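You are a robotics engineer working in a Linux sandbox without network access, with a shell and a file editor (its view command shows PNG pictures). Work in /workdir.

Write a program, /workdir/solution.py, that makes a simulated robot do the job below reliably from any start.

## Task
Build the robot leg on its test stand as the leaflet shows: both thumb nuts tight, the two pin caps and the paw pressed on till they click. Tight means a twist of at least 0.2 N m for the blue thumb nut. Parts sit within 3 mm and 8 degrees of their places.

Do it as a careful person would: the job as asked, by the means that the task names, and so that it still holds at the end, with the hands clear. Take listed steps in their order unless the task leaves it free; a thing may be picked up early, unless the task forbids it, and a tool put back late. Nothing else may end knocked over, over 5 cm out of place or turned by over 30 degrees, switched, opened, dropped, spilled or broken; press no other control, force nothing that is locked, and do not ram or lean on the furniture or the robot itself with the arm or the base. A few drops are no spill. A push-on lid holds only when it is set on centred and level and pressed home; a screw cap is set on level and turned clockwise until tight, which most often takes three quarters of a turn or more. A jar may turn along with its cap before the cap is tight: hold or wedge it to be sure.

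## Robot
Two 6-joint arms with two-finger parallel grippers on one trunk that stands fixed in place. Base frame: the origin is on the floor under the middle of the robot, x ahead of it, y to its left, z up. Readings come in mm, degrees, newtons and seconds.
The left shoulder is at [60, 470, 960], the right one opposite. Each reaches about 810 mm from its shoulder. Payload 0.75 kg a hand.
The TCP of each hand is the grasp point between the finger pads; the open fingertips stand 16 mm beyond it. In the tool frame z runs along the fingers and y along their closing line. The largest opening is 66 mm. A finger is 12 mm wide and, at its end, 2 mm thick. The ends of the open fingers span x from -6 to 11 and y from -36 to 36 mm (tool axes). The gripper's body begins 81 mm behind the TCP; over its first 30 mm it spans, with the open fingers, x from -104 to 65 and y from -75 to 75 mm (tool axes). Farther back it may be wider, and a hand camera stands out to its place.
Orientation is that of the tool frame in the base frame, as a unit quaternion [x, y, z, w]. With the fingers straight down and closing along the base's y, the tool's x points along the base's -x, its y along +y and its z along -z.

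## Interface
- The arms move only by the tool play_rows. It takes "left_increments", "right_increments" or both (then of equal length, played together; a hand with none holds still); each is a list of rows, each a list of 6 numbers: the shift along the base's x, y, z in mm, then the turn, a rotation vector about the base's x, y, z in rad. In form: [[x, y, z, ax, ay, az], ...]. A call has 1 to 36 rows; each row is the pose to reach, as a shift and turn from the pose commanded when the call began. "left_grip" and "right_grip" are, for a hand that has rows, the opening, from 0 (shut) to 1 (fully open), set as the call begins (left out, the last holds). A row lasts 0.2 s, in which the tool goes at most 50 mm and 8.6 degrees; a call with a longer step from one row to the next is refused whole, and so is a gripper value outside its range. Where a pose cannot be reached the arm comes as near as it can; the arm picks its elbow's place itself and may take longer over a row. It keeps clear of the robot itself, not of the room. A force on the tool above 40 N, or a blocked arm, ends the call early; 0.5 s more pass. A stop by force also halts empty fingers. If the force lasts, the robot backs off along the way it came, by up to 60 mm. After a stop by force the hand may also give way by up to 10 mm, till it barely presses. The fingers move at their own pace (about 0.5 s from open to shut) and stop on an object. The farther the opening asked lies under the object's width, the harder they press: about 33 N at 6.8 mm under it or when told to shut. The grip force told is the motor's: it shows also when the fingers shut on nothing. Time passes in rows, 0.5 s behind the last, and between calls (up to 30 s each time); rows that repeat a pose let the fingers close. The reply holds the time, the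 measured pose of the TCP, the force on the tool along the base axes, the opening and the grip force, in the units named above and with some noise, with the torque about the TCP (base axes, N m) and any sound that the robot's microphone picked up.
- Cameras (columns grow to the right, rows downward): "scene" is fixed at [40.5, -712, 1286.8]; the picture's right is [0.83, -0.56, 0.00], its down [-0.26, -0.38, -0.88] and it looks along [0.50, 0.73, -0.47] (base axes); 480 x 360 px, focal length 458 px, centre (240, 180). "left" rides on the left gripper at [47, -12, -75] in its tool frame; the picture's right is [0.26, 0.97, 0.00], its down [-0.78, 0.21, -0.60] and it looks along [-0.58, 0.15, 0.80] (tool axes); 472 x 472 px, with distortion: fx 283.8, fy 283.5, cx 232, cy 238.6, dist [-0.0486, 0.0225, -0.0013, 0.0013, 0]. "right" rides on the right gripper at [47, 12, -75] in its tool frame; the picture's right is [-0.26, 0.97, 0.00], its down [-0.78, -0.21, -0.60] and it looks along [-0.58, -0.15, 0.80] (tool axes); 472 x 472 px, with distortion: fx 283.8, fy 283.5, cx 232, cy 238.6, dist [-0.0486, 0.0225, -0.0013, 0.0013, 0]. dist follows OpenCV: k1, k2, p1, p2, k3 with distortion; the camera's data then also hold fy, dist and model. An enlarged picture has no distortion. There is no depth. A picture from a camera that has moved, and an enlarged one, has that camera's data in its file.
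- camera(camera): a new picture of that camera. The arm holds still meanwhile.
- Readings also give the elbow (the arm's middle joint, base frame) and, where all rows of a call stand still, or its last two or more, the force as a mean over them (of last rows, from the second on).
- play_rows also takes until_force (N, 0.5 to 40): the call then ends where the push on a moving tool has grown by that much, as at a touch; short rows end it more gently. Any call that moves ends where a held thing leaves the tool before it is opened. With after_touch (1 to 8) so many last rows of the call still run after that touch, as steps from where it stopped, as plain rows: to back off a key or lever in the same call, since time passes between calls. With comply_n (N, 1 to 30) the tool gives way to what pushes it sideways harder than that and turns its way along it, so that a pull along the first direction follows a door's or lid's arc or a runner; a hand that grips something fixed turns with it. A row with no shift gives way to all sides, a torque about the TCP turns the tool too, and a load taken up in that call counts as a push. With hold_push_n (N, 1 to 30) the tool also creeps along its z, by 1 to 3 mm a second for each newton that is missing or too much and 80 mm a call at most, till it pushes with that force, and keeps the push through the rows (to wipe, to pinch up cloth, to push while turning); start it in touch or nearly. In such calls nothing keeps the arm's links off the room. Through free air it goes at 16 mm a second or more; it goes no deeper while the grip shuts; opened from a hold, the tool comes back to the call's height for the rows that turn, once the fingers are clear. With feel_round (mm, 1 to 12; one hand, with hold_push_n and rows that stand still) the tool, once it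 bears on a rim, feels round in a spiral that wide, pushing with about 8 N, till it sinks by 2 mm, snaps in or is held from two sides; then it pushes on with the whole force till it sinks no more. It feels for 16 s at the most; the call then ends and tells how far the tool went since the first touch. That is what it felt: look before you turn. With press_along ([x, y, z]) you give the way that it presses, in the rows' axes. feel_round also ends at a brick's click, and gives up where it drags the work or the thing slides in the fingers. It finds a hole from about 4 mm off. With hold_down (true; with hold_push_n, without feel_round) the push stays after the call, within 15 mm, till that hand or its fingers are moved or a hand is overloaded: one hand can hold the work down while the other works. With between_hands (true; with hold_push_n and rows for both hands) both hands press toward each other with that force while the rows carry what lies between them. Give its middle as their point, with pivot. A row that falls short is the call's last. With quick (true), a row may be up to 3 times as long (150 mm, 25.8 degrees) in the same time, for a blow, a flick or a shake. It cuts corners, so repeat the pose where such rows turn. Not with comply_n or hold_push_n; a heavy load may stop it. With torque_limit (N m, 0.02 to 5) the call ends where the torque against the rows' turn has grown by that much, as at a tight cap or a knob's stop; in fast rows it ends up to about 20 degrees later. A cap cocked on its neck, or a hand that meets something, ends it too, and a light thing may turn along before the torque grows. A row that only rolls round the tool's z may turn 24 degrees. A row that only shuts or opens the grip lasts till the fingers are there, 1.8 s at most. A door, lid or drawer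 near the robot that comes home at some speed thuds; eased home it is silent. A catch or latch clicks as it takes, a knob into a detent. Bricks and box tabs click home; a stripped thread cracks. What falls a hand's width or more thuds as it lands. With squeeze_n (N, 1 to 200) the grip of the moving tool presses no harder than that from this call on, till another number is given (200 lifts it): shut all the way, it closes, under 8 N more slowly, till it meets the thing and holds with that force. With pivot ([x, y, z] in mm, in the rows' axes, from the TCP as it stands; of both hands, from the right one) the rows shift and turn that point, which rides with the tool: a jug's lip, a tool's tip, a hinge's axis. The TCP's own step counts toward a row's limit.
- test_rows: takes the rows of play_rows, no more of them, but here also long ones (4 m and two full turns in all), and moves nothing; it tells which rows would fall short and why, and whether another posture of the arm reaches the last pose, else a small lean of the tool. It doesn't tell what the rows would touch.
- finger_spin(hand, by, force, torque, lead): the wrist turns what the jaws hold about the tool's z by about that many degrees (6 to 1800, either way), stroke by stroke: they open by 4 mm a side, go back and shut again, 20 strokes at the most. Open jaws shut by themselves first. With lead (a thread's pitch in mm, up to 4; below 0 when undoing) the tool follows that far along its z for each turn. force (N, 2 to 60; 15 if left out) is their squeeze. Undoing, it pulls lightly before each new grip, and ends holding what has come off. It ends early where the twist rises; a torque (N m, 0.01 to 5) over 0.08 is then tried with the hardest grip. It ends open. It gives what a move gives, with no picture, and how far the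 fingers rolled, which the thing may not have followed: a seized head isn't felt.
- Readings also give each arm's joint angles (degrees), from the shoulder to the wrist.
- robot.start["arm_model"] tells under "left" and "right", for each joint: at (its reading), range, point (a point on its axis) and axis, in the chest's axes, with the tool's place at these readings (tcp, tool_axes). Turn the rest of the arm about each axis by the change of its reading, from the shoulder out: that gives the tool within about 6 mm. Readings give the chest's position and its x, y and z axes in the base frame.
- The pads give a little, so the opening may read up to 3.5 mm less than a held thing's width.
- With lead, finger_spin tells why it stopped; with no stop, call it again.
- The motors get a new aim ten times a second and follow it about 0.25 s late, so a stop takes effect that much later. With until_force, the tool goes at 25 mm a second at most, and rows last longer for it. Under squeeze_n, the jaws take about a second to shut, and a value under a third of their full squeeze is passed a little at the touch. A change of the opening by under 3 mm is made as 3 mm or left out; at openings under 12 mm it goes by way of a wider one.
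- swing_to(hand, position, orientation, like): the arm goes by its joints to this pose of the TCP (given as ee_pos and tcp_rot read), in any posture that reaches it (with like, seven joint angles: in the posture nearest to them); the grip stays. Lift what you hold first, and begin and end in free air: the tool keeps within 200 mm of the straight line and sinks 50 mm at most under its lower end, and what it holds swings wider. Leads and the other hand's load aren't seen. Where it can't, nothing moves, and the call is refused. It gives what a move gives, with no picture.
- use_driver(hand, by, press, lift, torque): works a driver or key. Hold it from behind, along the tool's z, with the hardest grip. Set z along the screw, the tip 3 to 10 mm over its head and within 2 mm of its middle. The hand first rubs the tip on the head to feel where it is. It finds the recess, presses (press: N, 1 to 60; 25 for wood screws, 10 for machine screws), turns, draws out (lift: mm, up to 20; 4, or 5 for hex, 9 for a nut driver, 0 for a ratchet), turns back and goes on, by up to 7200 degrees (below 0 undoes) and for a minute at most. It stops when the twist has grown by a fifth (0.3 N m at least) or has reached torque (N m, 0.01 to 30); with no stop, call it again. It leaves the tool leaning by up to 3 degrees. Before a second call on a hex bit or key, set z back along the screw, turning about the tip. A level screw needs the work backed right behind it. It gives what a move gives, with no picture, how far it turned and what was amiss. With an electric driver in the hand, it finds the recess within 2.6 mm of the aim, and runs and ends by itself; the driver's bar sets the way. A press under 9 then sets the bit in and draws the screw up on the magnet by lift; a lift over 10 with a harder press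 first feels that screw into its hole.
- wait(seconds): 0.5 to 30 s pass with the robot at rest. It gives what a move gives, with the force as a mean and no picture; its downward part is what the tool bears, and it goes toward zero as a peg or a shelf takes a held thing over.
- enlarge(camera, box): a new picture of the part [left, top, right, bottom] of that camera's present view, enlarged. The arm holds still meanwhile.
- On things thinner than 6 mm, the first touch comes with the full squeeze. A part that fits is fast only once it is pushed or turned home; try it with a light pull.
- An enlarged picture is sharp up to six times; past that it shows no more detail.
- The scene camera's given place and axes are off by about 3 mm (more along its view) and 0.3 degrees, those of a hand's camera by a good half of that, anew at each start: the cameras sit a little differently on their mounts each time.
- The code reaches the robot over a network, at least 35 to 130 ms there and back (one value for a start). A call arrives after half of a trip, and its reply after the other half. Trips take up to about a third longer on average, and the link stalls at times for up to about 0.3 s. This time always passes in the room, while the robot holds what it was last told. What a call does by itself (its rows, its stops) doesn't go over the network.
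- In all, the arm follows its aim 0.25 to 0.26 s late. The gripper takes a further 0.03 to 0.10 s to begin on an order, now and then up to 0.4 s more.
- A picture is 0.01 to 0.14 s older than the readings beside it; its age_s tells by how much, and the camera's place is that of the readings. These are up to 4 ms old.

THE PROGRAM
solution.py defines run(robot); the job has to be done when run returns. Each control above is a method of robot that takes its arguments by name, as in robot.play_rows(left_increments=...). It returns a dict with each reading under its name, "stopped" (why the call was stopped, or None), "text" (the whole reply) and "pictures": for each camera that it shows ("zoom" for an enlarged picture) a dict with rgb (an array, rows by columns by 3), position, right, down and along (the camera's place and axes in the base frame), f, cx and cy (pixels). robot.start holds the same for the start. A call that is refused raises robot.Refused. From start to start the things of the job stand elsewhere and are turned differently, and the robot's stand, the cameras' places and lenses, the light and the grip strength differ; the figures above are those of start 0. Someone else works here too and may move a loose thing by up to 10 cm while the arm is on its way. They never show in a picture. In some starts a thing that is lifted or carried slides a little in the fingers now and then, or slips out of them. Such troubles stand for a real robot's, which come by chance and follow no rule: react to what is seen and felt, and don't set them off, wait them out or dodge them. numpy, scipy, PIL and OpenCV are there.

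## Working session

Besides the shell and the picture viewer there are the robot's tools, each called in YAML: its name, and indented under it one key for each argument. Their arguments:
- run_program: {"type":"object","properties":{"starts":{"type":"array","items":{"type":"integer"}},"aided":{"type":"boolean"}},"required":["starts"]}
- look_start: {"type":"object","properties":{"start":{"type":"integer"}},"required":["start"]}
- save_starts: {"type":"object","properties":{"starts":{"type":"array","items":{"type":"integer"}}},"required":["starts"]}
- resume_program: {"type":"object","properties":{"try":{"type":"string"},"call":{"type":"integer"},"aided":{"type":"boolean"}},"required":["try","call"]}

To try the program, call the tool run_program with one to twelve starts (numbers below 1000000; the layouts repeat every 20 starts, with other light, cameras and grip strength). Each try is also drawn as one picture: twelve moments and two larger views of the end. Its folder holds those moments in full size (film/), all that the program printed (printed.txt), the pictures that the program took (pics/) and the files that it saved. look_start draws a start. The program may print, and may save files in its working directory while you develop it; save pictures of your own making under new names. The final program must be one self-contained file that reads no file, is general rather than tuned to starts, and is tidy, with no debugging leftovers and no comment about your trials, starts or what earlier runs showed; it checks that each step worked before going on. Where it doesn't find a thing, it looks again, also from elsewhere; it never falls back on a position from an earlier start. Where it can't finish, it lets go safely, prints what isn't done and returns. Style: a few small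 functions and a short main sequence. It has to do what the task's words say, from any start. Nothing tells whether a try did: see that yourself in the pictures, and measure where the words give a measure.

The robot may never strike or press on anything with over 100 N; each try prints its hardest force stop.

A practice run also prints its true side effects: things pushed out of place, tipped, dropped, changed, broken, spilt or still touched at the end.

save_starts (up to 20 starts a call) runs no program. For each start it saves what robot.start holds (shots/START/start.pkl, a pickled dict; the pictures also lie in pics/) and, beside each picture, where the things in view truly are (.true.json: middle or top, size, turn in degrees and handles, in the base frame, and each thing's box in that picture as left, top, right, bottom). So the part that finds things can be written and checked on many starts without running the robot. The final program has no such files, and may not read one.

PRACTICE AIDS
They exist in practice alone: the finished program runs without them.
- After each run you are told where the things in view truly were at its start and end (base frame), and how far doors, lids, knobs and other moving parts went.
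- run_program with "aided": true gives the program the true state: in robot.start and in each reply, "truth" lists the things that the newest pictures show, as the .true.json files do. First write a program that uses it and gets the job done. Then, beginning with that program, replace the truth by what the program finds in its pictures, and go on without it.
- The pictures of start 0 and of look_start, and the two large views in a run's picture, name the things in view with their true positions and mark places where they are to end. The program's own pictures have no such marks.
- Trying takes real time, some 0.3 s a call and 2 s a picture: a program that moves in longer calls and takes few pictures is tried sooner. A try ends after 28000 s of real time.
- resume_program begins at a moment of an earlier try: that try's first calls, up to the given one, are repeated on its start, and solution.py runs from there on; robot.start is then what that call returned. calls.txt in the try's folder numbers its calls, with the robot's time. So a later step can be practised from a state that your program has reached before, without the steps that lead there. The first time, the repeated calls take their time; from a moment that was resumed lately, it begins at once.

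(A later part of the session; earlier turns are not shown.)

run_program:
  starts: [194,195,196,197,198,199]

```text
start 194: the program ran to its end; ended at 3220 s after 1275 calls; force stops 0; side effects: none; picture: runs/063_start194/film.png
truly, at the start (base frame, mm): leg test stand middle [515.0, 50.0, 782.0], turned -90.0 degrees; dark thigh frame middle [397.0, 338.0, 776.0], turned -89.0 degrees; purple knee servo middle [379.0, -82.0, 762.0], turned 28.0 degrees; orange crank middle [366.0, -281.0, 761.0], turned -173.0 degrees; small knee bearing middle [518.0, -249.0, 754.0], turned 2.0 degrees; small knee bearing middle [413.0, -132.0, 754.0], turned -90.0 degrees; pale shin middle [586.0, 337.0, 765.0], turned -49.0 degrees; orange link rod middle [455.0, 338.0, 762.0], turned -89.0 degrees; aluminium spacer middle [377.0, -133.0, 761.0], turned 122.0 degrees; aluminium spacer middle [553.0, -251.0, 761.0], turned 178.0 degrees; white thigh cover middle [511.0, 339.0, 762.0], turned -89.0 degrees; white pin cap middle [354.0, -229.0, 745.0], turned 155.0 degrees; white pin cap middle [614.0, -384.0, 745.0], turned 25.0 degrees; blue thumb nut middle [614.0, -111.0, 751.0], turned -66.0 degrees; blue thumb nut middle [593.0, -320.0, 758.0], turned -174.0 degrees; black rubber paw middle [401.0, -338.0, 760.0], turned -150.0 degrees
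truly, at the end (base frame, mm): leg test stand middle [515.0, 50.0, 782.0], turned -90.0 degrees; dark thigh frame middle [531.0, 89.0, 795.0], turned -90.0 degrees; purple knee servo middle [531.0, 130.0, 781.0], turned -89.0 degrees; pale shin middle [510.0, -30.0, 802.0], turned -88.0 degrees; orange link rod middle [556.0, 75.0, 806.0], turned 90.0 degrees; white thigh cover middle [531.0, 89.0, 809.0], turned -90.0 degrees; white pin cap middle [556.0, 18.0, 815.0], turned 141.0 degrees; white pin cap middle [556.0, 132.0, 815.0], turned -24.0 degrees; blue thumb nut middle [532.0, 65.0, 819.0], turned -138.0 degrees; blue thumb nut middle [531.0, 172.0, 819.0], turned 162.0 degrees; black rubber paw middle [469.0, -74.0, 812.0], turned -121.0 degrees; leg frame board middle [499.0, 338.0, 753.0], turned -89.0 degrees
Trying again: the nut is no longer where it was.

start 195: the program ran to its end; ended at 2947 s after 1155 calls; force stops 0; side effects: none; picture: runs/063_start195/film.png
truly, at the start (base frame, mm): leg test stand middle [489.0, 105.0, 782.0], turned -90.0 degrees; dark thigh frame middle [355.0, 418.0, 776.0], turned -91.0 degrees; purple knee servo middle [481.0, -168.0, 773.0], turned 32.0 degrees; orange crank middle [337.0, -154.0, 761.0], turned -160.0 degrees; small knee bearing middle [457.0, -222.0, 754.0], turned -167.0 degrees; small knee bearing middle [426.0, -102.0, 754.0], turned 67.0 degrees; pale shin middle [545.0, 411.0, 765.0], turned -51.0 degrees; orange link rod middle [413.0, 416.0, 762.0], turned -91.0 degrees; aluminium spacer middle [326.0, -106.0, 761.0], turned -174.0 degrees; aluminium spacer middle [374.0, -43.0, 750.0], turned -115.0 degrees; white thigh cover middle [469.0, 415.0, 762.0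], turned -91.0 degrees; white pin cap middle [329.0, -6.0, 745.0], turned 179.0 degrees; white pin cap middle [317.0, -288.0, 756.0], turned 78.0 degrees; blue thumb nut middle [535.0, -89.0, 758.0], turned -65.0 degrees; blue thumb nut middle [617.0, -238.0, 747.0], turned 106.0 degrees; black rubber paw middle [438.0, -303.0, 760.0], turned -67.0 degrees
truly, at the end (base frame, mm): leg test stand middle [494.0, 104.0, 782.0], turned -91.0 degrees; dark thigh frame middle [511.0, 142.0, 795.0], turned -91.0 degrees; purple knee servo middle [512.0, 183.0, 781.0], turned -91.0 degrees; small knee bearing middle [509.0, 58.0, 800.0], turned 29.0 degrees; pale shin middle [486.0, 24.0, 802.0], turned -91.0 degrees; orange link rod middle [536.0, 127.0, 806.0], turned 88.0 degrees; aluminium spacer middle [514.0, 226.0, 796.0], turned 71.0 degrees; aluminium spacer middle [511.0, 119.0, 796.0], turned -96.0 degrees; white thigh cover middle [511.0, 142.0, 809.0], turned -92.0 degrees; white pin cap middle [534.0, 69.0, 815.0], turned -107.0 degrees; white pin cap middle [538.0, 184.0, 815.0], turned -136.0 degrees; blue thumb nut middle [511.0, 119.0, 819.0], turned 144.0 degrees; blue thumb nut middle [513.0, 226.0, 819.0], turned 11.0 degrees; black rubber paw middle [442.0, -17.0, 812.0], turned 170.0 degrees; leg frame board middle [457.0, 415.0, 753.0], turned -91.0 degrees

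start 196: the program ran to its end; ended at 3395 s after 1271 calls; force stops 0; side effects: none; picture: runs/063_start196/film.png
truly, at the start (base frame, mm): leg test stand middle [460.0, 72.0, 782.0], turned -168.0 degrees; dark thigh frame middle [347.0, 349.0, 776.0], turned -88.0 degrees; purple knee servo middle [413.0, -279.0, 773.0], turned 79.0 degrees; orange crank middle [309.0, -287.0, 759.0], turned 88.0 degrees; small knee bearing middle [510.0, -178.0, 754.0], turned 106.0 degrees; small knee bearing middle [309.0, -123.0, 750.0], turned 68.0 degrees; pale shin middle [537.0, 352.0, 765.0], turned -48.0 degrees; orange link rod middle [405.0, 350.0, 762.0], turned -88.0 degrees; aluminium spacer middle [512.0, -130.0, 761.0], turned -165.0 degrees; aluminium spacer middle [390.0, -216.0, 761.0], turned 96.0 degrees; white thigh cover middle [461.0, 353.0, 762.0], turned -88.0 degrees; white pin cap middle [302.0, -66.0, 745.0], turned -20.0 degrees; white pin cap middle [394.0, -354.0, 756.0], turned -126.0 degrees; blue thumb nut middle [566.0, -101.0, 747.0], turned -92.0 degrees; blue thumb nut middle [568.0, -306.0, 758.0], turned -128.0 degrees; black rubber paw middle [306.0, -341.0, 756.0], turned -113.0 degrees
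truly, at the end (base frame, mm): leg test stand middle [462.0, 72.0, 782.0], turned -169.0 degrees; dark thigh frame middle [503.0, 63.0, 795.0], turned -169.0 degrees; purple knee servo middle [543.0, 72.0, 781.0], turned -168.0 degrees; small knee bearing middle [421.0, 47.0, 800.0], turned -19.0 degrees; pale shin middle [383.0, 61.0, 802.0], turned -169.0 degrees; orange link rod middle [494.0, 36.0, 806.0], turned -168.0 degrees; aluminium spacer middle [480.0, 58.0, 796.0], turned -162.0 degrees; aluminium spacer middle [585.0, 80.0, 796.0], turned 47.0 degrees; white thigh cover middle [503.0, 63.0, 809.0], turned -169.0 degrees; white pin cap middle [438.0, 25.0, 815.0], turned -9.0 degrees; white pin cap middle [550.0, 48.0, 815.0], turned 61.0 degrees; blue thumb nut middle [480.0, 58.0, 819.0], turned -115.0 degrees; blue thumb nut middle [585.0, 79.0, 819.0], turned -118.0 degrees; black rubber paw middle [333.0, 95.0, 812.0], turned 137.0 degrees; leg frame board middle [449.0, 352.0, 753.0], turned -88.0 degrees
Trying again: the bearing is no longer where it was.

start 197: the program ran to its end; ended at 2778 s after 1069 calls; force stops 0; side effects: none; picture: runs/063_start197/film.png
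truly, at the start (base frame, mm): leg test stand middle [488.0, 167.0, 782.0], turned -3.0 degrees; dark thigh frame middle [399.0, 443.0, 776.0], turned -97.0 degrees; purple knee servo middle [341.0, -165.0, 762.0], turned 122.0 degrees; orange crank middle [431.0, -41.0, 761.0], turned 72.0 degrees; small knee bearing middle [518.0, -23.0, 754.0], turned -117.0 degrees; small knee bearing middle [509.0, -157.0, 754.0], turned 89.0 degrees; pale shin middle [587.0, 419.0, 765.0], turned -57.0 degrees; orange link rod middle [456.0, 436.0, 762.0], turned -97.0 degrees; aluminium spacer middle [414.0, 31.0, 750.0], turned 42.0 degrees; aluminium spacer middle [428.0, -104.0, 761.0], turned -119.0 degrees; white thigh cover middle [512.0, 430.0, 762.0], turned -97.0 degrees; white pin cap middle [350.0, -73.0, 745.0], turned 94.0 degrees; white pin cap middle [356.0, -233.0, 748.0], turned 91.0 degrees; blue thumb nut middle [676.0, -112.0, 747.0], turned 49.0 degrees; blue thumb nut middle [621.0, -259.0, 758.0], turned -77.0 degrees; black rubber paw middle [510.0, -280.0, 756.0], turned -7.0 degrees
truly, at the end (base frame, mm): leg test stand middle [487.0, 168.0, 782.0], turned -3.0 degrees; dark thigh frame middle [449.0, 186.0, 795.0], turned -3.0 degrees; purple knee servo middle [408.0, 188.0, 781.0], turned -3.0 degrees; orange crank middle [414.0, 199.0, 805.0], turned -2.0 degrees; small knee bearing middle [533.0, 182.0, 800.0], turned -140.0 degrees; pale shin middle [566.0, 159.0, 802.0], turned -3.0 degrees; orange link rod middle [465.0, 211.0, 806.0], turned -3.0 degrees; aluminium spacer middle [366.0, 191.0, 796.0], turned -72.0 degrees; aluminium spacer middle [473.0, 185.0, 796.0], turned 3.0 degrees; white thigh cover middle [449.0, 186.0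, 809.0], turned -3.0 degrees; white pin cap middle [407.0, 213.0, 815.0], turned 88.0 degrees; white pin cap middle [522.0, 208.0, 815.0], turned -145.0 degrees; blue thumb nut middle [366.0, 191.0, 819.0], turned -106.0 degrees; blue thumb nut middle [473.0, 185.0, 819.0], turned 28.0 degrees; black rubber paw middle [605.0, 113.0, 812.0], turned -176.0 degrees; leg frame board middle [500.0, 431.0, 753.0], turned -97.0 degrees

start 198: the program ran to its end; ended at 2914 s after 1145 calls; force stops 0; side effects: none; picture: runs/063_start198/film.png
truly, at the start (base frame, mm): leg test stand middle [519.0, 81.0, 782.0], turned -16.0 degrees; dark thigh frame middle [402.0, 378.0, 776.0], turned -98.0 degrees; purple knee servo middle [372.0, -147.0, 773.0], turned 41.0 degrees; orange crank middle [432.0, -236.0, 761.0], turned 1.0 degrees; small knee bearing middle [479.0, -170.0, 754.0], turned 17.0 degrees; small knee bearing middle [564.0, -130.0, 754.0], turned 87.0 degrees; pale shin middle [589.0, 349.0, 765.0], turned -58.0 degrees; orange link rod middle [459.0, 369.0, 762.0], turned -98.0 degrees; aluminium spacer middle [511.0, -117.0, 761.0], turned -108.0 degrees; aluminium spacer middle [348.0, -52.0, 750.0], turned -59.0 degrees; white thigh cover middle [515.0, 362.0, 762.0], turned -98.0 degrees; white pin cap middle [374.0, -197.0, 756.0], turned -167.0 degrees; white pin cap middle [467.0, -343.0, 756.0], turned 173.0 degrees; blue thumb nut middle [611.0, -169.0, 758.0], turned 161.0 degrees; blue thumb nut middle [639.0, -255.0, 758.0], turned -130.0 degrees; black rubber paw middle [392.0, -318.0, 760.0], turned -29.0 degrees
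truly, at the end (base frame, mm): leg test stand middle [519.0, 82.0, 782.0], turned -16.0 degrees; dark thigh frame middle [486.0, 109.0, 795.0], turned -16.0 degrees; purple knee servo middle [446.0, 121.0, 781.0], turned -16.0 degrees; orange crank middle [454.0, 130.0, 805.0], turned -14.0 degrees; small knee bearing middle [566.0, 86.0, 789.0], turned 104.0 degrees; pale shin middle [594.0, 57.0, 802.0], turned -15.0 degrees; orange link rod middle [506.0, 130.0, 806.0], turned 164.0 degrees; aluminium spacer middle [509.0, 102.0, 796.0], turned -129.0 degrees; aluminium spacer middle [406.0, 132.0, 796.0], turned 142.0 degrees; white thigh cover middle [486.0, 109.0, 809.0], turned -16.0 degrees; white pin cap middle [562.0, 114.0, 815.0], turned -120.0 degrees; white pin cap middle [451.0, 145.0, 815.0], turned -29.0 degrees; blue thumb nut middle [406.0, 132.0, 819.0], turned 87.0 degrees; blue thumb nut middle [509.0, 102.0, 819.0], turned -87.0 degrees; black rubber paw middle [623.0, 4.0, 812.0], turned -138.0 degrees; leg frame board middle [503.0, 363.0, 753.0], turned -98.0 degrees
Trying again: the crank is no longer where it was.

start 199: the program ran to its end; ended at 3717 s after 1331 calls; force stops 0; side effects: none; picture: runs/063_start199/film.png
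truly, at the start (base frame, mm): leg test stand middle [439.0, 69.0, 782.0], turned -167.0 degrees; dark thigh frame middle [353.0, 346.0, 776.0], turned -90.0 degrees; purple knee servo middle [409.0, -79.0, 765.0], turned 89.0 degrees; orange crank middle [369.0, -272.0, 761.0], turned -76.0 degrees; small knee bearing middle [294.0, -146.0, 743.0], turned -46.0 degrees; small knee bearing middle [509.0, -183.0, 754.0], turned 91.0 degrees; pale shin middle [543.0, 343.0, 765.0], turned -50.0 degrees; orange link rod middle [411.0, 345.0, 762.0], turned -90.0 degrees; aluminium spacer middle [423.0, -310.0, 761.0], turned 59.0 degrees; aluminium spacer middle [497.0, -125.0, 761.0], turned -108.0 degrees; white thigh cover middle [467.0, 346.0, 762.0], turned -90.0 degrees; white pin cap middle [460.0, -183.0, 756.0], turned 119.0 degrees; white pin cap middle [573.0, -377.0, 748.0], turned -2.0 degrees; blue thumb nut middle [630.0, -191.0, 747.0], turned -44.0 degrees; blue thumb nut middle [624.0, -259.0, 747.0], turned 163.0 degrees; black rubber paw middle [342.0, -347.0, 760.0], turned -71.0 degrees
truly, at the end (base frame, mm): leg test stand middle [439.0, 69.0, 782.0], turned -167.0 degrees; dark thigh frame middle [481.0, 62.0, 795.0], turned -167.0 degrees; purple knee servo middle [521.0, 71.0, 781.0], turned -167.0 degrees; pale shin middle [362.0, 55.0, 802.0], turned -166.0 degrees; orange link rod middle [474.0, 34.0, 806.0], turned -167.0 degrees; aluminium spacer middle [458.0, 56.0, 796.0], turned 21.0 degrees; white thigh cover middle [481.0, 61.0, 809.0], turned -167.0 degrees; white pin cap middle [529.0, 47.0, 815.0], turned -128.0 degrees; white pin cap middle [418.0, 21.0, 815.0], turned -159.0 degrees; blue thumb nut middle [562.0,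 80.0, 819.0], turned -87.0 degrees; blue thumb nut middle [458.0, 56.0, 819.0], turned 83.0 degrees; black rubber paw middle [310.0, 87.0, 812.0], turned 118.0 degrees; leg frame board middle [455.0, 345.0, 753.0], turned -90.0 degrees
Trying again: the bearing is no longer where it was.
```

```bash
cd /workdir; cmp solution.py final_058.py && cmp solution.py runs/063_start199/solution.py && echo "same as tested"
grep -n -E "open\(|pickle|np\.load|imread|imwrite|\.save|truth|DEV|start [0-9]|run [0-9]" solution.py; sed -n 1,22p solution.py
echo; ls -d runs/05[89]_* runs/06[0-3]_* | wc -l
cat runs/05[89]_*/printed.txt runs/06[0-3]_*/printed.txt | sed -E 's/row [0-9]+//; s/(left|right) (arm|hand)/arm/g; s/the (cap|nut|paw|bearing|crank) is no/the part is no/' | sort | uniq -c
grep -l "left the tool" runs/05[89]_*/printed.txt runs/06[0-3]_*/printed.txt; grep -l -E "Giving up|Not sure" runs/05[89]_*/printed.txt runs/06[0-3]_*/printed.txt
```

```text
same as tested
"""Builds the robot leg on its test stand, in the leaflet's order.

The hand cameras find the boards, the stand and the parts by fitting models to edges and colours, and the boards
and the stand also show how far the arms' readings are off. Each part is gripped (and put down for a new grip where
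it lies badly), measured in the fingers, rubbed onto its guides, checked from two sides, and pressed or screwed home.
"""
import contextlib
import itertools
import operator

import cv2
import numpy as np
from scipy.spatial import ConvexHull
from scipy.spatial.transform import Rotation

# ---------------------------------------------------------------- poses (4 x 4, mm)

X, Y, Z = np.eye(3)
DEG = np.pi / 180
norm = np.linalg.norm
inv = np.linalg.inv
first = operator.itemgetter(0)

36
      1 Trying again: no way to grip the nut as it lay.
      1 Trying again: the arm stopped: out of reach.
      6 Trying again: the arm stopped: stopped in  (arm): the held thing left the tool; the commanded pose is now the measured one.
      1 Trying again: the fingers missed the spacer.
     11 Trying again: the part is no longer where it was.
runs/059_start169/printed.txt
runs/061_start183/printed.txt
runs/061_start184/printed.txt
runs/062_start188/printed.txt
runs/062_start189/printed.txt
runs/062_start191/printed.txt
```

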